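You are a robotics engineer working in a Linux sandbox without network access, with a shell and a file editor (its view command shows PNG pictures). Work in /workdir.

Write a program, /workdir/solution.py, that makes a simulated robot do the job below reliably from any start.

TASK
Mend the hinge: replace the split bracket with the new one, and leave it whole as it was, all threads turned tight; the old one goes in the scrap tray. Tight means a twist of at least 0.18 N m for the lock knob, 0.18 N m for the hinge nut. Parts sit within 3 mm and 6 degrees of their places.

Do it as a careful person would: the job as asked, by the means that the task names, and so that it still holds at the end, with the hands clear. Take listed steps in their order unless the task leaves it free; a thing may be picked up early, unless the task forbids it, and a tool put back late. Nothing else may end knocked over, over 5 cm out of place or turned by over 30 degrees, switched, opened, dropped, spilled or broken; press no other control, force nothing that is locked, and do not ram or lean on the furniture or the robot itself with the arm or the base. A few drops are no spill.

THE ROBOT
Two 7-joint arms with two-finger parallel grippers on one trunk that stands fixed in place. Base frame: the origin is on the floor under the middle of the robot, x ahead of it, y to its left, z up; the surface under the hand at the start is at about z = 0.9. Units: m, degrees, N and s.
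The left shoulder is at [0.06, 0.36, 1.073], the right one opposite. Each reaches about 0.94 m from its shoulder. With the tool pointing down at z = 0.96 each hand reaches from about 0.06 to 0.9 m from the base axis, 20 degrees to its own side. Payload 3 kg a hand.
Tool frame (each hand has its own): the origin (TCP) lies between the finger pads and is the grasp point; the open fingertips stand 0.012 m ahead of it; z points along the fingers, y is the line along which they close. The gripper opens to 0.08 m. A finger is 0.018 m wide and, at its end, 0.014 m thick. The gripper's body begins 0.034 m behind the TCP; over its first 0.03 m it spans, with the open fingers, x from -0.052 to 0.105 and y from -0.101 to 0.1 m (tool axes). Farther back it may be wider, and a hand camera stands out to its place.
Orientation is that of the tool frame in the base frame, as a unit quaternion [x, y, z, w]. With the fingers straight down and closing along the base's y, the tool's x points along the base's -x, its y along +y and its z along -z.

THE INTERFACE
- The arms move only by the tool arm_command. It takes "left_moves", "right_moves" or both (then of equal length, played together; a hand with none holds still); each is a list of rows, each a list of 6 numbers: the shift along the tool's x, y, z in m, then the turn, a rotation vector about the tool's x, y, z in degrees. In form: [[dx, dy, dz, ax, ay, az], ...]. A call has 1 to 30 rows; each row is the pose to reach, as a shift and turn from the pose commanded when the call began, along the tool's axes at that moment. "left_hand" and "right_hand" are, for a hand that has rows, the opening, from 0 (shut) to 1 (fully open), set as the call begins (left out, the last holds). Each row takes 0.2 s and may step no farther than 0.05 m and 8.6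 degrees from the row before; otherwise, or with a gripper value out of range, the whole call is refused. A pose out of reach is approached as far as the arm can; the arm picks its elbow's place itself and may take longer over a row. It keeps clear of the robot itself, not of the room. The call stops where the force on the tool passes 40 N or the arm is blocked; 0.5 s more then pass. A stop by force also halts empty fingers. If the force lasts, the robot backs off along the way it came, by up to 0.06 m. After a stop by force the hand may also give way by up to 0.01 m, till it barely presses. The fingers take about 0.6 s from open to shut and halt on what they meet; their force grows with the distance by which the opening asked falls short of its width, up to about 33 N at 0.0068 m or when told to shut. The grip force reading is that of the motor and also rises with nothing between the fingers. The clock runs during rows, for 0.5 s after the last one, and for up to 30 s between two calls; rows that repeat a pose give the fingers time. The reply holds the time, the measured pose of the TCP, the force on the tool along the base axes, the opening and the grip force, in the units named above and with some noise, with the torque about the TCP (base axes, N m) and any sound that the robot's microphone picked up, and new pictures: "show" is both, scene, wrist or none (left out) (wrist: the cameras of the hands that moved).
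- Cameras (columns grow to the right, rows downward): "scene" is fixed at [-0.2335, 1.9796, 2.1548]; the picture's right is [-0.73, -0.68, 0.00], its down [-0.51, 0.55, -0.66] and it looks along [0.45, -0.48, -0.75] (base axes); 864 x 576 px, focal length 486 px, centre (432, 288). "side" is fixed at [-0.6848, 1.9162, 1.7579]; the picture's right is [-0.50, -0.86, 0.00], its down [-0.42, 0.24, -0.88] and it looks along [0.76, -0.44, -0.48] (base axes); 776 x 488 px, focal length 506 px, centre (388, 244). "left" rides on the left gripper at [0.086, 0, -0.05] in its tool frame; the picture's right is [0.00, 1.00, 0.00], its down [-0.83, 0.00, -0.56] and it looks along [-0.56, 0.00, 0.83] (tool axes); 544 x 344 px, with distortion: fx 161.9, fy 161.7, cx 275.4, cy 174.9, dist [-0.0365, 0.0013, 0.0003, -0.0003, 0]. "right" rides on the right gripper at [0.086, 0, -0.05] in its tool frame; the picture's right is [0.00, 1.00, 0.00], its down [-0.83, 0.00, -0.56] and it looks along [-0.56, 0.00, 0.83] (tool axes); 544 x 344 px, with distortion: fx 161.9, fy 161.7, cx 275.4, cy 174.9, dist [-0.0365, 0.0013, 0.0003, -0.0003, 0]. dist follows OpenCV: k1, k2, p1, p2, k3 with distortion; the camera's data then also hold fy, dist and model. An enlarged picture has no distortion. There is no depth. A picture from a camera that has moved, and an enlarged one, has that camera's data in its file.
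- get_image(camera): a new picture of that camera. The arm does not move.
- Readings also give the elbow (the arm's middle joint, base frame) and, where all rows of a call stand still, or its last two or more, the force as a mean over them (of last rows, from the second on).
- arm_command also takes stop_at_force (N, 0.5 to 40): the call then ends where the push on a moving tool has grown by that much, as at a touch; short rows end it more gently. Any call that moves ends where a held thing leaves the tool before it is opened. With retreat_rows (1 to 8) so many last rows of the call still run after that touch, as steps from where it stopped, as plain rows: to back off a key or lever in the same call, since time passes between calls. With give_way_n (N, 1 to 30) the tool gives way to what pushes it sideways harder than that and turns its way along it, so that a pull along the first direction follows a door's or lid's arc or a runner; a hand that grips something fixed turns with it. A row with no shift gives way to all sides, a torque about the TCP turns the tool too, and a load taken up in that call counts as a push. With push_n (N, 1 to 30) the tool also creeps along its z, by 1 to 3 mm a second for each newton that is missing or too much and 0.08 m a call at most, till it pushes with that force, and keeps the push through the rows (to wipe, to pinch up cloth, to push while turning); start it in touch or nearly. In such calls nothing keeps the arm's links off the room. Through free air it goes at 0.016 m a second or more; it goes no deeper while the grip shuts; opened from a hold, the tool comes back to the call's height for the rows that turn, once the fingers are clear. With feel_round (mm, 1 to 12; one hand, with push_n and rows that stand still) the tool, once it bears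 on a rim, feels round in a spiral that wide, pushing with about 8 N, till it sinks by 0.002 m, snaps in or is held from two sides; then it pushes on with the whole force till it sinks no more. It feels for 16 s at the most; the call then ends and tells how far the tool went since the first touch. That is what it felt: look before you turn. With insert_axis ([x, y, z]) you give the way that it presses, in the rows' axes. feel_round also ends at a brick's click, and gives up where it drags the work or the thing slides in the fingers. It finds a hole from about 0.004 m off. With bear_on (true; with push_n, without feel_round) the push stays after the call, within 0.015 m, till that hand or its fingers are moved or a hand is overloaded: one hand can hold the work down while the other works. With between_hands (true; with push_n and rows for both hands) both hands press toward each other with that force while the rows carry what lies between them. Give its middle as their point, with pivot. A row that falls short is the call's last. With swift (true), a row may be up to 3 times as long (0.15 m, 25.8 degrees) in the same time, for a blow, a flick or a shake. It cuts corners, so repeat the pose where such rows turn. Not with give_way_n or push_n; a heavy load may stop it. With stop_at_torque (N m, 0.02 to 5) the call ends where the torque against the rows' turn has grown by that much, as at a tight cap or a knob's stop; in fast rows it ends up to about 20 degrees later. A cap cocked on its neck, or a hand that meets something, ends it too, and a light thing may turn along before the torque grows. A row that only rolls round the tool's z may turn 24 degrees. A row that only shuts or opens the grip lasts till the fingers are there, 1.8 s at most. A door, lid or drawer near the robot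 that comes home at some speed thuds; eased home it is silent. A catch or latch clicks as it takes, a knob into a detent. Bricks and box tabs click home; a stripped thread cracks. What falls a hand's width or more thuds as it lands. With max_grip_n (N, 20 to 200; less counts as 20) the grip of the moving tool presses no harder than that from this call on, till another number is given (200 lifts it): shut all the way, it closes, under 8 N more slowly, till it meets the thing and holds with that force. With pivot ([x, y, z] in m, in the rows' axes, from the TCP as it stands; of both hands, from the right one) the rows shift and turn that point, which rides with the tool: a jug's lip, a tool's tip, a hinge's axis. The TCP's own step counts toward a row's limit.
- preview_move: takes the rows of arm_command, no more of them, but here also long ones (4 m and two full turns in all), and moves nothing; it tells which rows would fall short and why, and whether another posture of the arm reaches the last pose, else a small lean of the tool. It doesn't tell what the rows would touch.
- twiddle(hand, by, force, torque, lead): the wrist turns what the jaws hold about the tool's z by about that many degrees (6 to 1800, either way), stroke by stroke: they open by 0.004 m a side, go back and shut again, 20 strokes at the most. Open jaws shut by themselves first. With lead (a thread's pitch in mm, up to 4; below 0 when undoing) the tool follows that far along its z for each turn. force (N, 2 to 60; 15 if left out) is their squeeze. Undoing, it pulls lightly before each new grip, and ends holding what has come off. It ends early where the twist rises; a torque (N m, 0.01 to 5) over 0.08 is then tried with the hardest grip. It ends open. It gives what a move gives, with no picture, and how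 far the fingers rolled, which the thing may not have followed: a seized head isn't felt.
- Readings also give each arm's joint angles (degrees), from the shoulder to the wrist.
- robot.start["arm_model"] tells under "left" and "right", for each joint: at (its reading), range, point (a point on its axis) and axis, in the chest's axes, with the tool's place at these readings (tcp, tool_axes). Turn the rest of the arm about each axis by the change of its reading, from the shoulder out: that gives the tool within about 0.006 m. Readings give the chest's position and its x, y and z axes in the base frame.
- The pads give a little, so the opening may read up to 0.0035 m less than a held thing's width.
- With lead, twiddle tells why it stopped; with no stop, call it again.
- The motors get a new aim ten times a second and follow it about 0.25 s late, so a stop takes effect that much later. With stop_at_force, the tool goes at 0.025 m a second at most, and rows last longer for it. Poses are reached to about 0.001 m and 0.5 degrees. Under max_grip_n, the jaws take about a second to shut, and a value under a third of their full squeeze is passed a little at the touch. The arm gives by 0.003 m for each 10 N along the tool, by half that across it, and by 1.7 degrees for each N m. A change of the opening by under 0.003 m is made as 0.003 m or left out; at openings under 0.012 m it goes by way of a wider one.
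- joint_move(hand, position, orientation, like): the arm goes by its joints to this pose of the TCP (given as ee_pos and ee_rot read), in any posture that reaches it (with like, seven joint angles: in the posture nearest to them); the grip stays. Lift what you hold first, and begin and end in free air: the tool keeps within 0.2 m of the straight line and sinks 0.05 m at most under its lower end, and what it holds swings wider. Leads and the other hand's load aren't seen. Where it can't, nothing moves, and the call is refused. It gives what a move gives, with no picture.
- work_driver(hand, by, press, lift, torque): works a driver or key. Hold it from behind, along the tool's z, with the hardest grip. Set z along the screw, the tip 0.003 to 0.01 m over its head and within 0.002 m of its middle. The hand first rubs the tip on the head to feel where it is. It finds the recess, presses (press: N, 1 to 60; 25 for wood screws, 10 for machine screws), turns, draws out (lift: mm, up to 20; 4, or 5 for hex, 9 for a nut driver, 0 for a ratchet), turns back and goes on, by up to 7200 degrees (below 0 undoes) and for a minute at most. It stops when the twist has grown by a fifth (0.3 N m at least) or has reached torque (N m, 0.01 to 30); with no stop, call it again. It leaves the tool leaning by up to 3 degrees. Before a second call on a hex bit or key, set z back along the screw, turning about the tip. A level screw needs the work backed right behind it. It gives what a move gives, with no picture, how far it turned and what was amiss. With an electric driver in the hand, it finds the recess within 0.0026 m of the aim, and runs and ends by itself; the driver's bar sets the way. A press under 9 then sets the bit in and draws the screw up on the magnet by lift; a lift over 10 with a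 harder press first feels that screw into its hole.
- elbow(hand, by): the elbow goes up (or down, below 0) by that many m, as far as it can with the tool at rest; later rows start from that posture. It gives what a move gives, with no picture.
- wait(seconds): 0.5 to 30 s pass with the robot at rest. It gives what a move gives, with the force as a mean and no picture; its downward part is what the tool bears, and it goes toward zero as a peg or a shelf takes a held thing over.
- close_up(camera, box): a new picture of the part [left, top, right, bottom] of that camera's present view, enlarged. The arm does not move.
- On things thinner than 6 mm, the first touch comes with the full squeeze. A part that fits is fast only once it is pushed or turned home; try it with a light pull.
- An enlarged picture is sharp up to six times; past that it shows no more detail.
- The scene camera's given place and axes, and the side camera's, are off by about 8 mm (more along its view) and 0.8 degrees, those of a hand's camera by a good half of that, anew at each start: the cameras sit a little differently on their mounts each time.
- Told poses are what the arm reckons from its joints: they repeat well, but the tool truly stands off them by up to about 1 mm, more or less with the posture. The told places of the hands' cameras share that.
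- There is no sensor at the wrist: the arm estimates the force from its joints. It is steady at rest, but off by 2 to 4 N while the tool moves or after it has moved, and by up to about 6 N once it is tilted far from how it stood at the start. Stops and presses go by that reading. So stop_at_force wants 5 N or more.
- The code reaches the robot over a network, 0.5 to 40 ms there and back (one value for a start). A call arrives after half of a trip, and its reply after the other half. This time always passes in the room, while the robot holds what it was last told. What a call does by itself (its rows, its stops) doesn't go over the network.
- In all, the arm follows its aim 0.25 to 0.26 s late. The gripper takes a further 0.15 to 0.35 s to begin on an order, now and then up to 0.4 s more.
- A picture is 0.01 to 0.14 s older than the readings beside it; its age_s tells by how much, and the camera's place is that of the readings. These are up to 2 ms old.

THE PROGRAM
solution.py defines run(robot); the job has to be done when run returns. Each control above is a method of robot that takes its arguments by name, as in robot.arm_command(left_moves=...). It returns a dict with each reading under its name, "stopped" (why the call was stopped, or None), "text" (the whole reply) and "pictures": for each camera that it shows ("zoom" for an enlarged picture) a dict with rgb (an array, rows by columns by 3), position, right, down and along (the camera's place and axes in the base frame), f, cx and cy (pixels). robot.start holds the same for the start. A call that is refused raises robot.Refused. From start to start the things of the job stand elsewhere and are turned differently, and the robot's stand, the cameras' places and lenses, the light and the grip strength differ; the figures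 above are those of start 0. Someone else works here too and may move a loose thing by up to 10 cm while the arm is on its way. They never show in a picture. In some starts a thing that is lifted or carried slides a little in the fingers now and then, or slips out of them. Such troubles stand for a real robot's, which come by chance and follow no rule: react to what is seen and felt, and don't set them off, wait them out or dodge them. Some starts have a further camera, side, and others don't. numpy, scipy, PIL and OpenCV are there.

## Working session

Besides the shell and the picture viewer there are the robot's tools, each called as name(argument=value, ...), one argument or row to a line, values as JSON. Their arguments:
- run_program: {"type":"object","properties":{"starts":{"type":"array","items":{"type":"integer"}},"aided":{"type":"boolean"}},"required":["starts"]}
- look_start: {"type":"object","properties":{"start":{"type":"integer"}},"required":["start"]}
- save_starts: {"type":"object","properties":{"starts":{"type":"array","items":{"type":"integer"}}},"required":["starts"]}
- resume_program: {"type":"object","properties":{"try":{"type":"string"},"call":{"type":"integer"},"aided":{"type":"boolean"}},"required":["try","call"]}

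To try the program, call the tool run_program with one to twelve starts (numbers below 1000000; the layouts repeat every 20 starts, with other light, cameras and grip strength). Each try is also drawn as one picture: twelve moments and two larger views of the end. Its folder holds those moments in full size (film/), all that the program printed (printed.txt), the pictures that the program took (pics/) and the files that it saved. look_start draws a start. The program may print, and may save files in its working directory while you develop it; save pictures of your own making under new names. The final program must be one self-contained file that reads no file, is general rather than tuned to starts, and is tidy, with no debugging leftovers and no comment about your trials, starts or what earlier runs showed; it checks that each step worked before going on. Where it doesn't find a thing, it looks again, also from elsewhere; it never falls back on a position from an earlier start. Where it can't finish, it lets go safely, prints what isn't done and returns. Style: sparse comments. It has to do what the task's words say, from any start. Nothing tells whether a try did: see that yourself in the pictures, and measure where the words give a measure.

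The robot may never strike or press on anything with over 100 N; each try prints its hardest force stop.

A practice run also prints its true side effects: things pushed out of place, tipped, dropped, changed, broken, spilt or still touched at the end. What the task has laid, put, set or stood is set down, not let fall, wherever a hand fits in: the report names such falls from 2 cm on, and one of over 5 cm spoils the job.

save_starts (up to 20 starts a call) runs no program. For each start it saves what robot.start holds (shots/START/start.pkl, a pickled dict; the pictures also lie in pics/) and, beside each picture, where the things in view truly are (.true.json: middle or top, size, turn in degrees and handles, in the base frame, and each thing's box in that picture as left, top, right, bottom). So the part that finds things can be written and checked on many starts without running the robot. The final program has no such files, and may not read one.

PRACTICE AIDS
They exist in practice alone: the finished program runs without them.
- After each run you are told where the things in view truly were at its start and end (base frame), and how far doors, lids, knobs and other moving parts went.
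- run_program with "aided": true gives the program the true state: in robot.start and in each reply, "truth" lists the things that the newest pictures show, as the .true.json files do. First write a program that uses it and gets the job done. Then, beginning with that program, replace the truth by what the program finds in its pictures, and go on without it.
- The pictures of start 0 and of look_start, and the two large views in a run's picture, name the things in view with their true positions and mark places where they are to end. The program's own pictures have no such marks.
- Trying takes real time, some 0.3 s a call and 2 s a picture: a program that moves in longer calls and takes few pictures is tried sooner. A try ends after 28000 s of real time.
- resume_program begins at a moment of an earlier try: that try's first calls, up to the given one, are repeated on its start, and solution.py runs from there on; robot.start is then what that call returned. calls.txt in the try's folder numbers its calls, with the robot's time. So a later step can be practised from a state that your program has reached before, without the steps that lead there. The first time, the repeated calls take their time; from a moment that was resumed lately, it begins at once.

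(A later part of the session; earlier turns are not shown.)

```bash
cd /workdir && sed -n 1,330p src/c_job.py
```

```text
# The job

NUDGES = [at(), at(), at(0.0015), at(-0.0015), at(y=0.0015), at(y=-0.0015), at(yaw=0.8), at(yaw=-0.8)]
SHIFTS = sorted(((np.hypot(x, y) / 0.05 + extra, at(x, y), yaw)
                 for x in np.arange(-0.4, 0.41, 0.02) for y in np.arange(-0.26, 0.1, 0.02)
                 for yaw, extra in ((0, 0), (90, 1), (270, 1), (180, 1.5))), key=lambda item: item[0])
TOO_HARD = 8
CALIBRATION = ((0, 0, 0.18, 0), (0, 0.04, 0.14, 0), (0, 0.12, 0.12, -20), (0, 0.12, 0.095, 0),
               (90, 0.05, 0.13, 0), (180, 0.12, 0.095, 0), (180, 0.05, 0.13, 0), (180, 0, 0.16, 0))


def places_round(centre):
    places = [at(x, y) for x in (0.4, 0.55, 0.7) for y in np.arange(-0.6, 0.61, 0.2)]
    return sorted((place for place in places if apart(place, centre) > 0.05), key=lambda place: apart(place, centre))


class Job:
    def __init__(self, robot):
        self.arms = Arm(robot, 'right', -1), Arm(robot, 'left', 1)
        self.nuts = [Part('inner hinge nut', NUT, at(STUDS[1], 0, NUT_SEAT), at(0.225, 0.125, yaw=-90)),
                     Part('outer hinge nut', NUT, at(STUDS[2], 0, NUT_SEAT), at(0.225, 0.085, yaw=-90))]
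        self.knob = Part('lock knob', KNOB, at(z=NUT_SEAT), at(0.29, 0.105, yaw=-90))
        self.cheek = Part('hinge cheek', CHEEK, at(z=0.07), at(0, 0.147))
        self.handle = Part('handle arm', HANDLE, at(z=0.053), at(-0.06, 0.148))
        self.spacer = Part('spacer block', SPACER, at(0.087, 0, 0.048), at(0.172, 0.115, yaw=-90))
        self.ring = Part('friction ring', RING, at(z=0.048), at(-0.085, 0.085, yaw=-90))
        self.old = Part('split bracket', SPLIT_BRACKET, at(z=0.02), at(0, -0.09))
        self.new = Part('new bracket', BRACKET, at(z=0.02), at(0.25, 0.11))
        self.tray = Part('scrap tray', TRAY)
        self.stack = [self.ring, self.spacer, self.handle, self.cheek, self.knob, *self.nuts]
        self.parts = [self.old, self.new, *self.stack]
        self.blocked, self.barred = [], []
        self.steps = [('find the hinge', self.find_hinge, ()),
                      *[(f'find the {part.name}', self.find, (part,)) for part in (self.new, self.tray)],
                      *[(f'take off the {part.name}', self.move, (part, self.spots, self.lay_aside))
                        for part in (*self.nuts[::-1], self.knob, self.cheek, self.spacer, self.handle, self.ring)],
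                      ('scrap the split bracket', self.scrap, (self.old,)),
                      *[(f'fit the {part.name}', self.move, (part, self.seats, self.fit))
                        for part in (self.new, *self.stack)]]

    def run(self):
        try:
            while self.steps:
                _, step, arguments = self.steps[0]
                self.persist(step, *arguments)
                self.steps.pop(0)
        except Unfinished as reason:
            print(f'Stopped: {reason}. Not done: ' + ', '.join(name for name, *_ in self.steps) + '.')
        else:
            print('The hinge is mended and the split bracket lies in the scrap tray.')
        self.clear_hands()

    def persist(self, step, *arguments):
        trouble = None
        for _ in range(9):
            try:
                self.free_hand()
                return step(*arguments)
            except Mishap as mishap:
                trouble = mishap
        raise Unfinished(trouble)

    def free_hand(self):
        arm = self.arm
        if arm.shut and not arm.load:
            arm.grip(arm.width + 0.012)
        if arm.wound:
            arm.rest()
        if arm.load:
            self.lay_aside(arm.load)

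    def clear_hands(self):
        for arm in sorted(self.arms, key=lambda arm: arm is not self.arm):
            try:
                self.persist(arm.rest)
            except Unfinished as reason:
                print(f"The {arm.name} hand isn't clear: {reason}.")

    def use(self, arm):
        for other in self.arms:
            if other is not arm or other.needs_unwinding():
                other.rest()
        self.arm = arm
        return arm

    def use_for(self, pose):
        return self.use(max(self.arms, key=lambda arm: min(arm.spare_reach(pose), 0.06) + 0.01 * (arm is self.arm)))

    # Finding things

    def views(self, centre):
        """The pictures from ever farther round the centre."""
        for place in [centre, *places_round(centre)]:
            pose = at(*place[:2], BENCH + 0.24)
            arm = self.use_for(pose)
            arm.travel(pose + at(yaw=bearing(arm.shoulder, pose)))
            yield arm.see()

    def find_hinge(self):
        for view in chain([arm.first_view for arm in self.arms], self.views(at(0.55))):
            nuts = [pose for score, pose in sweep(view, NUT, BENCH + NUT_SEAT, 0.4) if score > 0.6]
            for near, far in permutations(nuts, 2):
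                if abs(apart(near, far) - STUDS[1]) > 0.006:
                    continue
                hinge = at(*(2 * near - far)[:2], BENCH, bearing(near, far))
                score, knob = search([view], KNOB, [then(hinge, self.knob.seat)], 0.01, 36, 0.001)[0]
                if score > 0.5 and all(self.calibrate(arm, hinge) for arm in self.arms):
                    for part in (self.old, *self.stack):
                        part.pose = then(self.arm.hinge, part.seat)
                    self.knob.pose[3] = knob[3]
                    return
        raise Unfinished("the hinge wasn't found")

    def calibrate(self, arm, hinge):
        """Sees the two nuts from all round, which tells how the camera sits and where this arm finds the hinge."""
        self.use(arm)
        arm.mount, arm.hinge = np.zeros(6), hinge
        across = wrap(2 * hinge[3] + 180) / 2
        views, sightings = [], []
        for turn, back, height, pitch in CALIBRATION:
            centre = then(arm.hinge, at(np.mean(STUDS[1:]), 0, NUT_SEAT + NUT.height))
            camera = then(at(*centre[:3], across - turn * arm.side), at(-back, 0, height, 0, pitch))
            arm.travel(then(camera, at(*DOWN @ -CAMERA_PLACE)))
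            reach = 0.028 if len(sightings) < 2 else 0.02
            views.append(arm.see(np.vstack([NUT.corners(then(arm.hinge, nut.seat), reach) for nut in self.nuts])))
            sightings += sight_nuts(views[-1], arm.hinge, reach)
            if sightings:
                arm.mount, arm.hinge, _ = solve_mount(sightings, arm.hinge)
        for view in views:
            view.remount(arm.mount)
        sightings = [sighting for view in views for sighting in sight_nuts(view, arm.hinge, 0.004)]
        if len(sightings) < 6:
            return False
        arm.mount, arm.hinge, misfit = solve_mount(sightings, arm.hinge)
        arm.first_view.remount(arm.mount)
        return misfit < 0.002

    def find(self, part):
        pose = next((pose for pose in (self.examine(part, *guess) for guess in self.guesses(part)) if pose is not None),
                    None)
        if pose is None:
            raise Unfinished(f"the {part.name} wasn't found")
        if part.shape.repeat == 180 and part.pose is not None and abs(wrap(pose[3] - part.pose[3])) > 90:
            pose = then(pose, at(yaw=180))
        part.pose, part.lost = pose, False

    def guesses(self, part):
        """Where to look, how far round and turned: where the part last was, or in the first pictures, then afresh."""
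        shape, bench, pool, tried = part.shape, self.arm.hinge[2], [], []
        if part.pose is None:
            views = chain([arm.first_view for arm in self.arms], self.views(self.arm.hinge))
        else:
            middle = then(part.pose, shape.middle)
            yield level(part.pose, max(part.pose[2], bench)), 0.035, 24
            if part.lost:
                yield from ((raised(place, bench) - shape.middle, 0.015, 6) for place in places_round(middle))
            views = self.views(middle)
        for view in views:
            pool += sweep(view, shape, bench, 0.4 if part.pose is None else 0.25)
            if view is self.arms[0].first_view:
                continue
            fresh = (pose for score, pose in sorted(pool, key=lambda item: -item[0])
                     if score > MATCH and self.vacant(part, pose) and all(apart(pose, p) > 0.015 for p in tried))
            for pose in islice(fresh, 1 if part.lost else 2):
                tried.append(pose)
                yield pose, 0.015, 6

    def examine(self, part, guess, reach, turn):
        """The part's pose near the guess, or None. A lost part may have rolled on and may lie any way up."""
        shape = part.shape
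        middle = then(guess, shape.middle)
        above = level(middle, TRAVEL + shape.length / 4)
        arm = self.use_for(above)
        bench = arm.hinge[2]
        poses = [raised(guess, z) for z in np.arange(bench, guess[2] + 0.022, 0.004)]
        points = np.vstack([shape.corners(pose, ROLLING if part.lost else reach) for pose in poses])
        views = []
        for side in (-100, 0, 100):
            arm.travel(at(*above[:3], arm.easy_yaw(above) + side))
            views.append(arm.see(points))
        fits = fit_free(views, shape, poses, reach, 36 if shape.round else turn, 0.001, roll=5)
        if part.lost:
            fits += fit_any(views, shape, search_space(views, shape, level(middle, bench), ROLLING, self.obstacles(part)))
        for score, pose in sorted(fits, key=lambda item: -item[0]):
            if score < MATCH + (0.1 if part.lost else 0.15):
                break
            if tilt(pose) < (20 if shape.lead else 3):
                pose = level(pose, bench if abs(pose[2] - bench) < 0.003 else None)
            tinted = max(view.tinted(shape, pose) for view in views) > 0.4
            if tinted and shape.lowest(pose) > bench - 0.003 and self.vacant(part, pose):
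                return pose
        return None

    def vacant(self, part, pose):
        """Whether no other part is known to show its top there."""
        box = part_box(part.shape, pose, max)
        others = [other for other in self.parts if other is not part and other.pose is not None]
        return not any(apart(other.pose, pose) < 0.012 and abs(other.pose[2] + other.shape.height - box[2]) < 0.004
                       for other in others)

    # Planning

    def obstacles(self, part):
        return (boxes_at(self.arm.hinge, STAND) + boxes_at(level(self.tray.pose), TRAY_WALLS)
                + [part_box(other.shape, other.pose, max) for other in self.parts if other is not part])

    def strain(self, arm, tool, opening, obstacles):
        """How awkward it is for the arm to have its hand there."""
        reach, wrist = arm.spare_reach(raised(tool, TRAVEL)), abs(wrap(tool[3] - arm.easy_yaw(tool)))
        if reach < -0.01 or wrist > 160:
            return np.inf
        hand = boxes_at(tool, hand_boxes(opening))
        gap = room(hand, obstacles)
        if min(box[2] for box in hand[4:]) < arm.hinge[2] + 0.002:
            return np.inf
        blocked = sum(apart(tool, pose) < 0.012 and np.abs(wrap(tool - pose)[3:]).max() < 10 for pose in self.blocked)
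        return (30 * max(0.07 - reach, 0) + wrist / 400 + max(wrist - 135, 0) / 20 + abs(tool[4]) / 15
                + 600 * max(0.007 - gap, 0) + TOO_HARD * (gap < 0.001) + 4 * blocked)

    def best_goal(self, arm, part, hold, opening, goals, obstacles):
        best = np.inf, None
        for cost, goal in goals:
            if cost >= best[0]:
                break
            cost += self.strain(arm, then(goal, inverse(hold)), opening, obstacles)
            best = min(best, (cost, goal), key=lambda item: item[0])
        return best

    def choose_goal(self, part, goals):
        arm = self.arm
        _, goal = self.best_goal(arm, part, arm.hold, part.opening, goals(arm, part), self.obstacles(part))
        if goal is None:
            raise Mishap(f'no place for the {part.name}')
        return goal

    def choose_grip(self, part, goals):
        """The arm, the tool's pose on the part and whether that grip suits the goal; None if no hand fits there."""
        shape, obstacles = part.shape, self.obstacles(part)
        step = np.gcd(shape.repeat, 180) if shape.repeat else 15
        leans = TILTS if shape.round and not self.on_stud(part) else (0,)
        best = np.inf, None
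        for arm in self.arms:
            places = list(islice(goals(arm, part), 12))
            for lean, (rank, (along, width)), turn in product(leans, enumerate(shape.grips.items()), range(0, 360, step)):
                grip = at(along, 0, shape.rise, turn, lean)
                tool = tool_on(part.pose, grip)
                if self.on_stud(part) and abs(wrap(tool[3] - arm.easy_yaw(tool) + STROKE / 2)) > step / 2 + 0.1:
                    continue
                here = self.strain(arm, tool, width + 0.012, obstacles)
                hole_hidden = along < -0.04 and turn == 0 and goals == self.seats
                cost = here + 0.5 * rank + 0.6 * (arm is not self.arm) + 2.5 * hole_hidden
                if here < TOO_HARD and cost < best[0]:
                    hold = inverse(grip - at(yaw=turn * (shape.lead > 0)))
                    there = self.best_goal(arm, part, hold, width + 0.012, places, obstacles)[0] + TOO_HARD * bool(lean)
                    best = min(best, (cost + min(there, TOO_HARD), (arm, grip, there < TOO_HARD)), key=lambda item: item[0])
        return best[1]

    def on_stud(self, part):
        seat = then(self.arm.hinge, part.seat)
        return part.shape.lead > 0 and apart(part.pose, seat) < 0.005 and abs(part.pose[2] - seat[2] - 0.002) < 0.005

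    def spots(self, arm, part):
        """Free places on the bench beside the stand, with their costs, nearest to the part's own spot first."""
        shape, obstacles = part.shape, self.obstacles(part) + self.barred
        front = np.sign(inverse(arm.hinge)[1])
        for cost, shift, turn in SHIFTS:
            if turn == 180 and shape.repeat == 360:
                continue
            spot = then(part.spot + shift, shape.middle, at(yaw=turn), -shape.middle)
            x, y, _ = shape.corners(spot).T
            if x.min() > -0.26 and x.max() < 0.44 and y.min() > -0.135 and y.max() < 0.175:
                pose = then(arm.hinge, spot * [1, front, 1, front, 1, 1])
                outside_tray = np.abs(then(inverse(self.tray.pose), pose)[:2]) > [TRAY.length / 2, TRAY.width / 2]
                if outside_tray.any() and room([part_box(shape, pose, min)], obstacles) > 0.01:
                    yield cost, pose

    def tray_places(self, arm, part):
        return [(0, then(self.tray.pose, at(z=0.004, yaw=turn), -part.shape.middle)) for turn in (0, 180)]

    def seats(self, arm, part):
        turns = range(0, 360, 30) if part.shape.lead else [0]
        return [(0, then(arm.hinge, part.seat, at(yaw=turn))) for turn in turns]

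    # Handling

    def move(self, part, goals, deliver):
        for _ in range(7):
            if part.lost:
                self.find(part)
            if part.shape.round and tilt(part.pose) > 25 and self.turn_up(part):
                continue
            choice = tilt(part.pose) < (25 if part.shape.round else 45) and self.choose_grip(part, goals)
            if not choice:
                self.rake(part)
                continue
            arm, grip, suits = choice
            self.use(arm)
            self.take(part, grip)
            if suits or goals == self.spots:
                return deliver(part)
            self.lay_aside(part)
        raise Unfinished(f'no good grip on the {part.name}')

    def turn_up(self, part):
        """Turns a round part that has tumbled toward upright, as far as the wrist allows; False if no hand fits."""
        shape, lean, obstacles, options = part.shape, tilt(part.pose), self.obstacles(part), []
        rim = placed(part.pose, shape.edges[shape.edges[:, 10] == -1, :3]).mean(0)
        heading = bearing(at(), axes(part.pose)[:, 2])
        part.opening = shape.grips[0] + 0.014
        for arm, way, pitch, turn in product(self.arms, (1, -1), (*PITCHES, 0, 30), range(0, 360, 30 if lean > 165 else 360)):
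            z = max(rim[2] + 0.003, shape.lowest(part.pose) + least_rise(pitch))
            tool, end = at(*rim[:2], z, heading + turn + 180 * (way > 0), pitch), np.clip(pitch + way * lean, *PITCHES)
            cost = self.strain(arm, tool, part.opening, obstacles)
            if cost < TOO_HARD:
                options.append((cost - abs(end - pitch) / 10, arm, tool, end))
        if not options:
            return False
        _, arm, tool, end = min(options, key=lambda item: item[0])
        self.use(arm).travel(raised(tool, TRAVEL))
        arm.go_exactly(tool + at(z=0.045), opening=part.opening, step=0.02)
        part.lost = True
        self.close_on(part, tool, shape.grips[0])
        # It is laid aside as if it sat level in the fingers at the wrist's last pitch.
        arm.load, arm.hold = part, inverse(at(z=least_rise(end) + 0.004, pitch=end))
        arm.go_to_height(self.clear_height(part) + 0.028)
        self.lay_aside(part)
        return True
```

```bash
cd /workdir && sed -n 330,620p src/c_job.py
```

```text
        return True

    def rake_points(self, part):
        """Where on the part the fingertips may press, at what cost, and the way to drag it."""
        shape, hinge = part.shape, self.arm.hinge
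        middle = at(*shape.corners(part.pose).mean(0))
        across = then(inverse(hinge), middle)[1]
        short = (0.095 if shape.round else 0.137) - abs(across)
        way = axes(hinge)[:, 1] * np.sign(across * short) * max(abs(short), 0.015)
        if tilt(part.pose) < 45:
            pose = then(part.pose, at(yaw=(hinge[3] - part.pose[3]) * shape.round))
            return [(20 * apart(point, middle), point) for x, width in shape.grips.items() for side in (-1, 0, 1)
                    for point in [placed(pose, np.array([x, side * (width / 2 - 0.007), shape.height]))]], way
        if not shape.round:
            way = axes(part.pose)[:, 2] * [1, 1, 0] * 0.03 * np.sign(axes(part.pose)[:, 2] @ way)
        ahead, points = way / np.linalg.norm(way), placed(part.pose, shape.edges[:, :3])
        best = np.argmax(points @ (0.5 * ahead + [0, 0, 1]) - 0.05 * np.abs(shape.edges[:, 0]))
        return [(0, points[best] - 0.005 * ahead)], way

    def rake(self, part):
        """Drags a part that no hand fits round clear of the stand with the shut fingertips, or topples it off its side."""
        points, way = self.rake_points(part)
        if self.clear_lane(part, way):
            return
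        obstacles, options = self.obstacles(part), []
        for arm, (cost, point), turn, lean in product(self.arms, points, (0, 180), TILTS):
            edge_x = 0.009 * (-np.sign(lean) if lean else np.cos(np.radians(turn)) * (tilt(part.pose) > 45))
            tool = then(at(*point, bearing(at(), way) + turn, lean), at(edge_x, 0, 0.012))
            strain = max(self.strain(arm, tool + at(*way * share), 0, obstacles) for share in (0, 0.5, 1))
            options.append((cost + strain, arm, tool))
        cost, arm, tool = min(options, key=lambda item: item[0])
        if cost > 2 * TOO_HARD:
            raise Unfinished(f'the {part.name} lies out of reach')
        self.use(arm).travel(raised(tool, TRAVEL))
        part.lost = True
        arm.go_exactly(tool + at(z=0.025), opening=0, step=0.02)
        arm.go(tool - at(z=0.008), stop_at_force=6)
        shares = np.r_[0, 0, 0, np.linspace(0, 1, min(int(np.linalg.norm(way) / 0.006) + 2, 26))]
        arm.follow([arm.aim + at(*way * share) for share in shares], push_n=11)
        part.pose = part.pose + at(*way)
        arm.go_to_height(TRAVEL)
        arm.grip(0.05)

    def clear_lane(self, part, way):
        """Moves one part that lies where this one is to be dragged; False if there is none that can be moved."""
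        lane = [part_box(part.shape, part.pose + at(*way * share), max) + at(pitch=0.02, roll=0.02) for share in (0.5, 1)]
        for other in self.parts:
            box = part_box(other.shape, other.pose, min)
            if other is not part and box[2] < BENCH + 0.003 and room([box], lane) < 0 and self.choose_grip(other, self.spots):
                self.barred += lane
                part.lost = True
                self.move(other, self.spots, self.lay_aside)
                return True
        return False

    def sight(self, part, reach, turn=4):
        """Sees the part where it is believed to be; None, and the part counts as lost, where it isn't there."""
        view = self.arm.see(part.shape.corners(part.pose, reach + 0.004))
        score, pose = fit_flat(view, part.shape, part.pose, reach, turn)
        part.lost = score < MATCH - 0.05 or apart(pose, part.pose) > reach
        return None if part.lost else pose

    def take(self, part, grip):
        arm, shape = self.arm, part.shape
        width = shape.grips[grip[0]]
        part.opening = width + 0.012
        if shape.round:
            turn = at(yaw=grip[3] - grip[3] % shape.repeat if shape.repeat else grip[3])
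            part.pose, part.seat, grip = then(part.pose, turn), then(part.seat, turn), grip - turn
        arm.travel(raised(tool_on(part.pose, grip), TRAVEL))
        for reach in (0.012, 0.005):
            pose = self.sight(part, reach, 12 if shape is KNOB else 4)
            if pose is None:
                raise Mishap(f"the {part.name} isn't where it was")
            part.pose = pose
            tool = tool_on(pose, grip)
            if reach > 0.01:
                over = max(part_box(shape, pose, max)[2] + 0.025, arm.hinge[2] + 0.045)
                arm.go_exactly(raised(tool, over), opening=part.opening, step=0.02)
        self.note_seat(part)
        self.close_on(part, tool, width)
        arm.load, arm.hold = part, inverse(grip)
        self.lift(part)
        if not arm.check_hold():
            raise Mishap(f'the {part.name} hangs askew')

    def close_on(self, part, tool, width):
        arm = self.arm
        arm.go(raised(tool, arm.aim[2]))
        if not any(arm.go(tool, stop_at_force=8) or arm.pose[2] < tool[2] + 0.002 for _ in range(2)):
            self.blocked.append(tool)
            part.lost = True
            raise Mishap(f'the fingers met something at the {part.name}')
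        if self.on_stud(part):
            self.unscrew(part)
        else:
            arm.grip(0)
        if abs(arm.width - width) > 0.004:
            arm.grip(part.opening)
            self.blocked.append(tool)
            part.lost = True
            raise Mishap(f'the fingers missed the {part.name}')

    def note_seat(self, part):
        """Refines where this arm finds the hinge, from a part that sits on its studs."""
        arm = self.arm
        miss = part.pose - then(arm.hinge, part.seat)
        if np.linalg.norm(miss[:3]) < 0.003 and part is not self.handle:
            middle = at(part.seat[0]) + part.shape.middle
            turn = wrap(miss[3]) if part.shape.length > 0.1 else 0
            shift = (then(part.pose, part.shape.middle) - then(arm.hinge, middle)) * [1, 1, 0, 0, 0, 0]
            arm.hinge = then(then(arm.hinge, middle) + 0.35 * (shift + at(yaw=turn)), -middle)

    def unscrew(self, part):
        arm, climb = self.arm, part.shape.lead * STROKE / 360
        position = arm.aim[:3].copy()
        risen = part.pose[2] - then(arm.hinge, part.seat)[2]
        for _ in range(16):
            position[2] += climb * (risen < THREAD + 0.001)
            risen += climb
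            arm.stroke(position, STROKE, 0)
            if arm.width < 0.02 or risen > THREAD - 0.001 and arm.pulls_free():
                return
            arm.stroke(position, -STROKE, part.opening)
        part.lost = True
        raise Mishap(f"the {part.name} doesn't come off")

    def clear_height(self, part):
        return max(box[2] for box in self.obstacles(part)) + 0.008

    def lift(self, part):
        """Draws the load straight up: off the studs, or a little off the bench."""
        arm = self.arm
        pose = arm.load_pose()
        low = part.shape.corners(pose)[:, 2].min()
        rise = self.clear_height(part) - low if low > arm.hinge[2] + 0.015 else 0.035
        top = arm.aim[2] + max(rise, 0.002)
        for force in (15, 15, 20, 25):
            if arm.go_to_height(top, settle=1, stop_at_force=force):
                return
            arm.go(np.r_[arm.pose[:2], arm.pose[2] - 0.001, arm.aim[3:]])
        self.let_go(part)
        part.lost = True
        raise Mishap(f'the {part.name} is stuck')

    def bring(self, part, goal, height):
        """Carries the load level over everything, to this height over the goal."""
        arm, clear = self.arm, self.clear_height(part)
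        here = then(arm.aim, arm.hold)
        if apart(here, goal) > 0.01 or abs(arm.tool_for(goal)[3] - arm.aim[3]) > 5:
            if here[2] < clear - 0.001:
                arm.go(arm.tool_for(level(here, clear)))
            arm.go(arm.tool_for(level(goal, clear)))
        arm.go(arm.tool_for(level(goal, height)), settle=2)

    def line_up(self, part, goal, height):
        self.bring(part, goal, height)
        if not self.arm.check_hold():
            raise Mishap(f'the {part.name} hangs askew')
        self.arm.go_exactly(self.arm.tool_for(level(goal, height)))

    def press(self, goal, force):
        """Lowers the load till it bears, going along where it is led aside; gives its height over the goal."""
        arm = self.arm
        tool = arm.tool_for(goal)
        for _ in range(5):
            before = arm.pose[2]
            arm.go(tool - at(z=0.004), stop_at_force=force)
            if arm.pose[2] < tool[2] + 0.0015 or arm.pose[2] > before - 0.0005:
                break
            tool[:2] = arm.pose[:2]
            arm.go(np.r_[tool[:2], arm.aim[2:]])
        gap = arm.pose[2] - tool[2]
        if arm.aim[2] < arm.pose[2] - 0.0006:
            arm.go_to_height(arm.pose[2])
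        return gap

    def let_go(self, part):
        arm = self.arm
        part.pose, arm.load = arm.load_pose(), None
        arm.grip(part.opening)
        self.back_off(part)

    def back_off(self, part):
        self.arm.go_to_height(max(part_box(part.shape, part.pose, max)[2] + 0.03, self.arm.aim[2] + 0.02), settle=2)

    def lay_aside(self, part):
        arm = self.arm
        for _ in range(5):
            spot = self.choose_goal(part, self.spots)
            here, there = (then(inverse(arm.hinge), pose) for pose in (arm.load_pose(), spot))
            if abs(here[1]) < 0.03 and part.shape.lead:
                self.bring(part, then(arm.hinge, at(here[0], there[1], 0, here[3])), self.clear_height(part))
            self.bring(part, spot, spot[2] + 0.035)
            seen = not part.lost and arm.check_hold()
            arm.go(arm.tool_for(spot + at(z=0.035)))
            gap = self.press(spot, 7)
            if -0.003 < gap < 0.006 or not seen and gap < 0.03:
                self.let_go(part)
                part.lost = not seen
                return self.confirm(part, spot) if seen else self.persist(self.find, part)
            self.barred.append(part_box(part.shape, spot, max))
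        raise Mishap(f'no room for the {part.name}')

    def confirm(self, part, goal, reach=0.008, turn=4):
        """Finds out where a part that was let go at the goal has come to rest."""
        part.pose = goal
        pose = self.sight(part, reach, turn)
        if pose is None:
            self.persist(self.find, part)
        else:
            part.pose = pose

    def scrap(self, part):
        self.find(self.tray)
        self.move(part, self.tray_places, self.lay_in_tray)
        self.find(self.tray)
        corners = placed(inverse(self.tray.pose), part.shape.corners(part.pose))
        if (np.abs(corners) > [TRAY.length / 2, TRAY.width / 2, 0.04]).any():
            raise Mishap(f"the {part.name} isn't in the tray")

    def lay_in_tray(self, part):
        goal = self.choose_goal(part, self.tray_places)
        self.line_up(part, goal, goal[2] + 0.035)
        if self.press(goal, 7) > 0.006:
            raise Mishap(f"the {part.name} doesn't reach the tray's floor")
        self.let_go(part)
        self.confirm(part, goal)

    def fit(self, part):
        arm, shape = self.arm, part.shape
        seat = self.choose_goal(part, self.seats)
        if shape.lead:
            self.tighten(part, self.start_thread(part, seat))
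        else:
            for nudge in NUDGES:
                self.line_up(part, then(seat, nudge), arm.hinge[2] + STUD_TOP + 0.005)
                if self.press(then(seat, nudge), shape.push) < 0.007:
                    break
                self.lift(part)
            else:
                raise Mishap(f"the {part.name} doesn't go onto its studs")
            self.let_go(part)
        self.confirm(part, seat, 0.0025, 36 if shape.lead else 4)
        miss = then(inverse(then(self.arm.hinge, part.seat)), part.pose)
        if np.linalg.norm(miss[:3]) > 0.003 or np.abs(miss[3 + shape.round:]).max() > 3:
            raise Mishap(f"the {part.name} isn't seated")
        self.note_seat(part)

    def start_thread(self, part, seat):
        """Turns the fastener onto its stud till it holds against a pull; gives where it went on."""
        arm, lead = self.arm, part.shape.lead
        for nudge in NUDGES[:6]:
            goal = at(*then(seat, nudge)[:2], seat[2] + THREAD, arm.easy_yaw(seat) + STROKE / 2 + arm.hold[3])
            self.line_up(part, goal, arm.hinge[2] + STUD_TOP + 0.005)
            gap = self.press(goal, part.shape.push)
            if gap < 0.003:
                start = level(then(arm.aim, arm.hold), goal[2] + gap - 0.001)
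                turns = np.linspace(0, STROKE, 33)[1:]
                arm.follow([arm.tool_for(start - at(z=lead * turn / 360, yaw=turn)) for turn in turns])
                if not arm.pulls_free():
                    part.pose, arm.load = level(start, goal[2]), None
                    return start
            self.lift(part)
        raise Mishap(f"the {part.name} doesn't take the thread")

    def tighten(self, part, start):
        arm, shape = self.arm, part.shape
        home = at(*start[:2], arm.hinge[2] + part.seat[2] + shape.rise)[:3]
        left = THREAD - shape.lead * STROKE / 360
        part.lost = True
        for _ in range(18):
            back = 36 * round((arm.easy_yaw(home) + STROKE / 2 - arm.aim[3]) / 36)
            arm.stroke(home + [0, 0, max(left, 0)], back, part.opening)
            yaw, end = arm.aim[3], max(left - shape.lead * STROKE / 360, 0)
            free = arm.stroke(home + [0, 0, end], -STROKE, 0, stop_at_torque=0.3)
            left -= shape.lead * (yaw - arm.aim[3]) / 360
            if arm.width < 0.02:
                break
            if left < (-0.0005 if free else 0.0025) and arm.twist(part.opening) > TIGHT + 0.03:
                return self.back_off(part)
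        arm.grip(part.opening)
        raise Mishap(f"the {part.name} doesn't come tight")


def run(robot):
    Job(robot).run()
```

```bash
cd /workdir && cat dev.py mock.py exp_drop.py lg.py dr.py
```

```text
# ---- development logging ----
import pickle, time, traceback
np.set_printoptions(precision=4, suppress=True, linewidth=220)
_L, _D = open('log.txt', 'w'), open('data.pkl', 'wb')
S = dict(n=0, t=0, truth=[], step='', ev=[], out=[])
def log(*a): print(*a, file=_L, flush=True)
def P(p): return 'None' if p is None else '[%.4f %.4f %.4f | %.1f %.1f %.1f]' % tuple(p)
def true_of(name, pose):
    n = {'new bracket': 'bracket'}.get(name, name.replace('inner ', '').replace('outer ', ''))
    c = [t for t in S['truth'] if t['name'] == n and 'centre' in t]
    if not c or pose is None: return ''
    t = min(c, key=lambda t: np.linalg.norm(np.array(t['centre'][:2]) - pose[:2]))
    return ' TRUE %s yaw %s tilt %s' % (t['centre'], t['yaw'], t.get('tilt'))
class Spy:
    def __init__(s, r): s.r, s.start, s.Refused = r, r.start, r.Refused
    def arm_command(s, **kw):
        n = 'left' if 'left_moves' in kw else 'right'
        S['n'] += 1
        o = s.r.arm_command(**kw); S['t'] = o['time_s']
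        rows = kw.pop(n + '_moves')
        p = posed(o[n + '_ee_pos'], Rotation.from_quat(o[n + '_ee_rot']).as_matrix() @ DOWN)
        snd = [l for l in o['text'].split('\n') if 'sound' in l.lower() or 'heard' in l.lower()]
        log('  #%d %.0fs %s %dr' % (S['n'], S['t'], n[0], len(rows)), np.round(np.array(rows[-1]) * [1e3, 1e3, 1e3, 1, 1, 1], 1).tolist(),
            {k.replace('stop_at_', '').replace(n + '_', ''): round(v, 2) for k, v in kw.items()} or '', '->', P(p), 'w%.1f' % (1000 * o[n + '_grip_width']),
            'F', np.round(o[n + '_force'], 0).tolist(), 'M%.2f' % o[n + '_moment'][2], (o['stopped'] or '')[:60], *snd)
        return o
    def pic(s, o):
        S['n'] += 1; S['truth'] = o.get('truth', []); S['o'] = o
        if S.setdefault('keys', 0) < 1: S['keys'] = 1; log('keys', list(o))
        return o
    def get_image(s, **kw): return s.pic(s.r.get_image(**kw))
    def close_up(s, **kw): return s.pic(s.r.close_up(**kw))
def hook(cls, name, after, before=None):
    f = getattr(cls, name)
    def g(self, *a, **k):
        if before: before(self, *a, **k)
        o = f(self, *a, **k)
        if after: after(self, o, *a, **k)
        return o
    setattr(cls, name, g)
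def _see(arm, v, *a):
    d = dict(v.picture); d['rgb'] = cv2.imencode('.png', d['rgb'])[1]
    pickle.dump(dict(tag='%d' % S['n'], n=S['n'], arm=arm.name, pic=d, truth=S['truth'], tool=v.tool, mount=arm.mount, hinge=arm.hinge,
                     hold=arm.hold, load=arm.load and arm.load.name, step=S['step']), _D); _D.flush()
    log('  #%d picture' % S['n'])
hook(Arm, 'see', _see)
_ff, _fr = fit_flat, fit_free
def fit_flat(*a, **k):
    o = _ff(*a, **k); S['score'] = o[0]; S['fit'] = o[1]; return o
def fit_free(*a, **k):
    o = _fr(*a, **k); S['score'] = o[0][0]; S['fit'] = o[0][1]; return o
def mid(part, p): return None if p is None else then(p, part.shape.middle + at(z=part.shape.height / 2))
hook(Job, 'sight', lambda j, o, part, *a: log('SIGHT', part.name, '%.2f' % S['score'], 'LOST' * (o is None), P(S['fit']), 'was', P(part.pose), 'mid', mid(part, S['fit'])[:3], true_of(part.name, S['fit'])))
hook(Job, 'examine', lambda j, o, part, g, *a: log('EXAMINE', part.name, '%.2f%s' % (S['score'], '-' * (o is None)), P(S['fit']), 'guess', P(g), 'mid', mid(part, S['fit'])[:3], true_of(part.name, S['fit'])))
hook(Arm, 'check_hold', lambda a, o: log('HOLD', a.load.name, o, '%.2f' % S['score'], P(a.hold), 'was', P(S['hold']), 'mid', mid(a.load, a.load_pose())[:3], true_of(a.load.name, a.load_pose())), lambda a: S.update(hold=a.hold))
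hook(Job, 'calibrate', lambda j, o, a, h: log('CAL', a.name, o, a.mount, P(a.hinge)))
hook(Job, 'press', lambda j, o, g, f: log('PRESS gap %.4f' % o, 'load', P(j.arm.load_pose()), 'goal', P(g)))
hook(Arm, 'twist', lambda a, o, *x: log('TWIST %.2f' % o))
hook(Arm, 'pulls_free', lambda a, o: log('FREE', o))
hook(Job, 'note_seat', lambda j, o, p: log('HINGE', j.arm.name, P(j.arm.hinge)))
hook(Job, 'take', None, lambda j, p, g: log('TAKE', p.name, j.arm.name, g[[0, 3, 4]].tolist(), P(p.pose)))
hook(Job, 'rake', None, lambda j, p: (log('RAKE', p.name, P(p.pose)), S['ev'].append('#%d rake' % S['n'])))
def _step(j, step, *a):
    S['step'] = j.steps[0][0] if j.steps else 'end'; log('STEP', S['step'], '/', step.__name__, 'cpu %.0f' % time.process_time())
hook(Job, 'persist', None, _step)
def _mishap(e, *a):
    Exception.__init__(e, *a); log('MISHAP', a[0]); S['ev'].append('#%d %s' % (S['n'], str(a[0]).replace('the ', '')[:44]))
    if len(S['ev']) > 16: raise Unfinished('too many mishaps (dev)')
Mishap.__init__ = _mishap
def run(robot):
    try:
        Job(Spy(robot)).run()
    except Exception:
        log(traceback.format_exc()); print(traceback.format_exc()[-300:])
    print('t %.0f' % S['t'], '; '.join(S['ev'])[:420])
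"""A crude stand-in for the robot, to catch logic errors."""
import sys,glob,json,pickle,time,importlib
import numpy as np, cv2
from scipy.spatial.transform import Rotation
import main as m
from main import at,then,inverse,axes,placed,posed,DOWN,apart,wrap,level,circle,slab,hull,star
class Refused(Exception): pass
GEO=dict(nut=[(circle(12.8),6,16,(215,160,50),[(0,3.3)])],knob=[(star(19.2,2.3),10.2,22.4,(230,200,30),[])],
 cheek=[(hull(circle(23),circle(15,116)),0,8,(210,50,50),[(0,4.2),(58,3.2),(116,3.2)])],spacer=[(slab(-43,43,13,5),0,22,(30,60,140),[(-29,3.5),(29,3.5)])],
 handle=[(m.HEAD_LINE,3,17,(90,90,95),[(0,4.5)]),(slab(-170,-40,11,3),0,20,(200,200,200),[])],ring=[(circle(21.8),0,8,(230,230,220),[(0,4.5)])],
 old=[(m.BRACKET_LINE,0,28,(25,25,30),[(0,4.5),(58,3.5),(116,3.5)])],new=[(m.BRACKET_LINE,0,28,(30,30,35),[(0,4.5),(58,3.7),(116,3.7)])],
 tray=[(slab(-123.5,123.5,48.5,8),29.9,30,(130,140,150),[])])
SH=dict(nutA=m.NUT,nutB=m.NUT,knob=m.KNOB,cheek=m.CHEEK,spacer=m.SPACER,handle=m.HANDLE,ring=m.RING,old=m.SPLIT_BRACKET,new=m.BRACKET,tray=m.TRAY)
SEAT=dict(nutA=at(.058,0,.078),nutB=at(.116,0,.078),knob=at(z=.078),cheek=at(z=.07),spacer=at(.087,0,.048),handle=at(z=.053),ring=at(z=.048),old=at(z=.02),new=at(z=.02))
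class Robot:
    Refused=Refused
    def __init__(s,st,trouble=0):
        s.rng=np.random.default_rng(st); s.trouble=trouble; T={}
        for f in glob.glob(f'shots/{st%20}/pics/*.true.json'):
            for t in json.load(open(f))['things']: T[t['name']]=t
        d=pickle.load(open(f'shots/{st%20}/start.pkl','rb')); s.lens={k:v for k,v in d['pictures']['left'].items() if k!='rgb'}
        sp=T['spacer block']['centre']; s.H=at(sp[0],sp[1]-.087,.9,90)
        s.P={k:then(s.H,v) for k,v in SEAT.items()}
        b=T['bracket']; s.P['new']=then(at(*b['centre'][:2],.9,b['yaw']+180),at(-.077)); s.P['tray']=s.H+at(-.065,-.35)
        s.depth=dict(nutA=.006,nutB=.006,knob=.006)
        s.A={a:dict(p=np.array(d[a+'_ee_pos']),R=DOWN.copy(),w=.08,held=None,M=0,mount=np.r_[s.rng.normal(0,.003,3),s.rng.normal(0,.005,3)]) for a in ('left','right')}
        for a in s.A.values(): a['cp']=a['p'].copy()
        s.t=0; s.n=0; s.pics=0; s.ev=[]; s.start=s.reply(); s.start['pictures']={a:s.render(a,dict(s.lens),(544,344)) for a in s.A}
    def reply(s,stopped=None,text=''):
        o=dict(stopped=stopped,text=text,time_s=s.t)
        for n,a in s.A.items():
            o[n+'_ee_pos']=a['p']+s.rng.normal(0,1e-4,3); o[n+'_ee_rot']=Rotation.from_matrix(a['R']).as_quat(); o[n+'_grip_width']=a['w']; o[n+'_moment']=[0,0,a['M']+s.rng.normal(0,.05)]; o[n+'_force']=[0,0,0]
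        return o
    def tool(s,a): return posed(a['p'],a['R']@DOWN)
    def render(s,n,lens,size):
        a=s.A[n]; lens['rgb']=np.zeros((8,8,3)); v=m.View(lens,s.tool(a),a['mount']); im=np.full((size[1],size[0],3),(70,60,50),'u1'); L=[]
        for k,p in s.P.items():
            for g in GEO[k.rstrip('AB')]: L.append((0 if k=='tray' else p[2]+g[2]/1000,k,p,g))
        for _,k,p,(line,z0,z1,col,hs) in sorted(L,key=lambda x:x[0]):
            if ((then(p,SH[k].middle)[:3]-v.eye)@v.axes[:,2])<.05: continue
            line=np.array(line,float); line=np.vstack([np.linspace(x,y,max(2,int(np.linalg.norm(x-y)/8))) for x,y in zip(line,np.roll(line,-1,0))])
            pr=lambda l,z:np.clip(v.project(placed(p,np.c_[l,np.full(len(l),z)]/1000))*16,-3e4,3e4).astype('i4')
            lo,hi=pr(line,z0),pr(line,z1)
            for i in range(len(lo)): cv2.fillPoly(im,[np.array([lo[i-1],lo[i],hi[i],hi[i-1]])],[c*(.55 if z0!=21 else .9) for c in col],cv2.LINE_AA,4)
            cv2.fillPoly(im,[hi],col,cv2.LINE_AA,4)
            for x,r in hs: cv2.fillPoly(im,[pr(circle(r,x),z1)],(100,90,80) if k in('old','new') else (10,10,10),cv2.LINE_AA,4)
            if k=='new':
                for x in (136.8,160): cv2.polylines(im,[pr(np.array([[x,-14],[x,14]]),28)],False,(90,90,90),1,cv2.LINE_AA,4)
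        lens['rgb']=np.clip(im+s.rng.normal(0,2,im.shape),0,255).astype('u1'); s.pics+=1; s.last=lens['rgb']; return lens
    def get_image(s,camera): return dict(s.reply(),pictures={camera:s.render(camera,dict(s.lens),(544,344))})
    def close_up(s,camera,box):
        l,t,r,b=box; assert 0<=l<r<=544 and 0<=t<b<=344,box
        z=min(544/(r-l),346/(b-t)); L=s.lens; cx,cy=(l+r)/2,(t+b)/2
        return dict(s.reply(),pictures=dict(zoom=s.render(camera,dict(f=L['f']*z,cx=272+(L['cx']-cx)*z,cy=173+(L['cy']-cy)*z),(544,346))))
    def floor(s,k,p):
        q=then(inverse(s.H),p)
        if k in SEAT:
            e=then(inverse(SEAT[k]),q)
            if np.linalg.norm(e[:2])<.002 and (SH[k].repeat<180 or abs(wrap(e[3]*360/SH[k].repeat))<3): return .9+SEAT[k][2]+(.006 if k in s.depth else 0)
            if np.linalg.norm(e[:2])<.012: return .986
        e=then(inverse(s.P['tray']),p,SH[k].middle)
        return .904 if abs(e[0])<.12 and abs(e[1])<.045 else .9
    def drop(s,a):
        k=a['held'][0]; a['held']=None
        if s.depth.get(k,0)>0: return
        z=s.floor(k,s.P[k])
        if z==.986: s.P[k][0]-=.05; z=.9
        if s.P[k][2]-z>.004: s.ev.append('fall %s %.3f'%(k,s.P[k][2]-z))
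        s.P[k]=level(s.P[k],z)
    def arm_command(s,**kw):
        n='left' if 'left_moves' in kw else 'right'; a=s.A[n]; rows=np.array(kw[n+'_moves']); s.n+=1
        if not 1<=len(rows)<=30: raise Refused('rows %d'%len(rows))
        d=np.diff(np.vstack([np.zeros(6),rows]),axis=0); sw=3 if kw.get('swift') else 1
        for r in d:
            if np.linalg.norm(r[:3])>.05*sw or np.linalg.norm(r[3:])>(24.001 if np.abs(r[3:5]).max()<1e-9 and np.linalg.norm(r[:3])<.0005 else 8.6*sw): s.ev.append('REFUSED %s'%r); raise Refused('step')
        if n+'_hand' in kw:
            w=kw[n+'_hand']*.08
            if w>0:
                if a['held']: s.drop(a)
                a['w']=w; a['M']=0
            elif not a['held']:
                a['w']=0
                for k,p in sorted(s.P.items(),key=lambda x:-x[1][2]):
                    e=then(inverse(p),s.tool(a))
                    if k!='tray' and abs(e[0]-SH[k].middle[0])<SH[k].length/2 and abs(e[1])<.006 and abs(e[2]-SH[k].rise)<.005:
                        a['held']=k,inverse(e); g=SH[k].grips; a['w']=g[min(g,key=lambda x:abs(x-e[0]))]; break
        p0,R0=a['cp'].copy(),a['R'].copy(); prev=np.zeros(6); s.t+=.5
        for i,r in enumerate(rows):
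            sub=max(1,int(np.linalg.norm((r-prev)[:3])/.002)); s.t+=max(.2,np.linalg.norm((r-prev)[:3])/.025*('stop_at_force' in kw))
            for u in range(1,sub+1):
                q=prev+(r-prev)*u/sub; a['cp']=p0+R0@q[:3]; a['p']=a['cp'].copy(); a['R']=R0@Rotation.from_rotvec(q[3:],degrees=True).as_matrix(); turn=(r-prev)[5]/sub
                sh=np.array([.06,.36 if n=='left' else -.36])
                if np.linalg.norm(a['p'][:2]-sh)>.09+np.sqrt(.715**2-(a['p'][2]-.863)**2): s.ev.append('REACH'); a['cp']=a['p']=p0; return s.reply(None,'out of reach')
                if not a['held']: continue
                k,h=a['held']; p=then(s.tool(a),h); z=s.floor(k,p)
                if k in s.depth and (s.depth[k]>0 or (turn>0 and abs(p[2]-z)<.002 and .98<z<.985)):
                    s.depth[k]+=turn/360*SH[k].lead; a['M']=0
                    if s.depth[k]>=.006:
                        s.depth[k]=.006; a['M']=.5
                        if 'stop_at_torque' in kw and turn>0: return s.reply('the torque grew by the amount asked')
                    s.P[k]=at(*then(s.H,SEAT[k])[:2],.984-max(s.depth[k],0),p[3]); a['p'][2]+=s.P[k][2]-p[2]; continue
                if p[2]<z and s.P[k][2]>z-.003:
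                    a['p'][2]+=z-p[2]; deep=z-p[2]; p[2]=z
                    if deep*3300>kw.get('stop_at_force',40):
                        s.P[k]=p; a['cp']=a['p'].copy(); return s.reply("the force on the tool changed by as much as was asked; the commanded pose now lies on the row's line" if 'stop_at_force' in kw else 'passed its limit')
                moved=np.linalg.norm((p-s.P[k])[:3]); s.P[k]=p
                if s.rng.random()<s.trouble*moved*.5:
                    s.ev.append('SLIP '+k); s.drop(a); a['w']=0; return s.reply('the held thing left the tool')
                if s.rng.random()<s.trouble*moved: a['held']=k,h+at(*s.rng.normal(0,.002,1),0,-s.rng.uniform(0,.002)); s.ev.append('slide '+k)
            prev=r
        if not a['held'] and s.rng.random()<s.trouble*.1:
            for k,p in s.P.items():
                if p[2]==.9 and k!='tray' and apart(then(p,SH[k].middle),a['p'])<.05 and a['p'][2]>.94:
                    for _ in range(20):
                        q=p+at(*s.rng.uniform(-.07,.07,2),0,s.rng.uniform(-20,20))
                        O=m.boxes_at(s.H,m.STAND)+[m.part_box(SH[j],x,max) for j,x in s.P.items() if j!=k]
                        if m.room([m.part_box(SH[k],q,min)],O)>.015: s.P[k]=q; s.ev.append('MOVE '+k); break
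        return s.reply()
if __name__=='__main__':
    for st in map(int,sys.argv[2:]):
        r=Robot(st,float(sys.argv[1])); t0=time.time(); J=m.Job(r); out=[]
        take=J.take; persist=J.persist
        rake=J.rake; J.rake=lambda p:(r.ev.append('RAKE '+p.name),rake(p))
        def tk(part,grip):
            along,turn=grip[0],grip[3]
            out.append('%s:%s%s'%(part.name.split()[0][:3],J.arm.name[0].upper(),'' if along==list(part.shape.grips)[0] else along)+("'" if turn==180 else '')); return take(part,grip)
        J.take=tk
        init=m.Mishap.__init__
        m.Mishap.__init__=lambda e,*a: (r.ev.append('! '+str(a[0])),Exception.__init__(e,*a))[1]
        m.print=lambda t: t.startswith('The hinge') or r.ev.insert(0,t[8:])
        J.run()
        bad=[k for k in SEAT if k!='old' and (apart(r.P[k],then(r.H,SEAT[k]))>.003 or abs(r.P[k][2]-.9-SEAT[k][2])>.001)]
        print(st,'t %.0f calls %d pics %d cpu %.0f'%(r.t,r.n,r.pics,time.time()-t0),'BAD %s'%bad if bad else 'ok',' '.join(out)[:200],str([e[:34] for e in r.ev])[:300],flush=True)


# ---- practice only: let parts fall on purpose, to exercise the recovery ----
class Dropper(Spy):
    def __init__(s, r):
        Spy.__init__(s, r); s.J = None; s.done = set(); s.left = None
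        s.rng = np.random.default_rng(int(1e4 * abs(sum(r.start['left_ee_pos']) + sum(r.start['right_ee_pos']))) + SEED)
    def arm_command(s, **kw):
        n = 'left' if 'left_moves' in kw else 'right'
        arm = s.J and s.J.arm
        if not arm or not arm.load or S['step'] in s.done or not any(w in S['step'] for w in WHEN): return Spy.arm_command(s, **kw)
        if s.left is None: s.left = s.rng.uniform(0.02, 0.11)
        rows = np.array(kw[n + '_moves']); run = np.cumsum(np.linalg.norm(np.diff(np.vstack([np.zeros(6), rows]), axis=0)[:, :3], axis=1))
        if run[-1] < s.left:
            s.left -= run[-1]; return Spy.arm_command(s, **kw)
        i = int(np.searchsorted(run, s.left)); prev = rows[i - 1] if i else np.zeros(6); r0 = run[i - 1] if i else 0
        last = prev + (rows[i] - prev) * (s.left - r0) / (run[i] - r0)
        Spy.arm_command(s, **{n + '_moves': [*rows[:i].tolist(), last.tolist()]})
        Spy.arm_command(s, **{n + '_moves': [[0] * 6], n + '_hand': 0.9})
        o = Spy.arm_command(s, **{n + '_moves': [[0, 0, -0.001, 0, 0, 0]] * 6}); o = dict(o, stopped='the held thing left the tool')
        s.done.add(S['step']); s.left = None; arm.read(o)
        s.get_image(camera='scene'); t1 = S['truth']; s.get_image(camera=n); S['truth'] = S['truth'] + t1
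        p = arm.load_pose(); q = then(inverse(arm.hinge), p)
        nm = {'new bracket': 'bracket'}.get(arm.load.name, arm.load.name.replace('inner ', '').replace('outer ', ''))
        c = [t for t in S['truth'] if t['name'] == nm]
        if nm == 'hinge nut':
            other = [x for x in s.J.nuts if x is not arm.load][0]; c = [t for t in c if apart(np.array(t['centre']), other.pose) > 0.006]
        log('DROP', arm.load.name, 'at', np.round(q[:3] * 1000), '->', *([np.round(placed(inverse(arm.hinge), np.array(c[0]['centre'])) * 1000), 'yaw', c[0]['yaw'], 'tilt', c[0]['tilt']] if c else ['unseen']))
        return o
_guesses = Job.guesses
Job.guesses = lambda j, part: islice(_guesses(j, part), 30 if part.pose is None else GUESSES)
def run(robot):
    spy = Dropper(robot); J = spy.J = Job(spy); out = []
    while J.steps and not J.steps[0][0].startswith(STOP):
        name, step, a = J.steps[0]; S['ev'] = []
        try:
            J.persist(step, *a); res = 'ok%d' % len(S['ev'])
        except Unfinished as e:
            res = 'FAIL'; log('FAIL', e)
            if a and a[0].lost: a[0].pose = level(a[0].pose, 0.89)
            if J.arm.load: J.arm.load = None; J.arm.grip(0.06)
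        except Exception:
            res = 'CRASH'; log(traceback.format_exc())
        log('RESULT', name, res, S['ev']); J.steps.pop(0)
        if res != 'ok0': out.append(name.split()[-1][:4] + ':' + res)
    J.clear_hands(); print('t %.0f' % S['t'], *out)
import sys,re
d,a,b=sys.argv[1],int(sys.argv[2]),int(sys.argv[3]); n=0; w=int(sys.argv[4]) if len(sys.argv)>4 else 200
for l in open(f'runs/{d}/log.txt'):
    m=re.match(r'  #(\d+)',l)
    if m: n=int(m[1])
    if a<=n<=b and 'picture' not in l and not l.startswith('HINGE'):
        l=l.strip()
        l=re.sub(r'stopped in row (\d+) \(\w+ hand\): the ',r'!\1 ',l); l=re.sub(r'(?<![\d.])-?0\.0(?![\d])','0',l); l=re.sub(r'\.0(?=[,\] ])','',l)
        l=re.sub(r'(?<![\d.])0\.(\d\d\d)(\d)',r'\1.\2',l); l=re.sub(r'(?<![\d.])1\.(\d\d\d)(\d)',r'1\1.\2',l)
        l=re.sub(r'#(\d+) \d+s',r'#\1',l); l=l.replace(', ',' ').replace("'",'').replace('  ',' ').replace('force on the tool','F').replace('changed by as much as','asked')
        print(l[:w])
import sys,re,glob
rows={}
for f in sorted(glob.glob(f'runs/{sys.argv[1]}_*/log.txt')):
    st=f.split('start')[1].split('/')[0]; d=None
    for l in open(f):
        if l.startswith('DROP'): d=re.sub(r'[\[\].]','',' '.join(l.split('at',1)[1].split())).replace('yaw','y').replace('tilt','T').replace('  ',' '); nm=l.split(' at')[0].split()[-1]
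        if l.startswith('RESULT') and d: rows.setdefault(nm,[]).append('%s:%s %s'%(st,d,re.search(r'ok\d+|FAIL|CRASH',l)[0])); d=None
for k,v in rows.items(): print(k,'|'.join(v))
```

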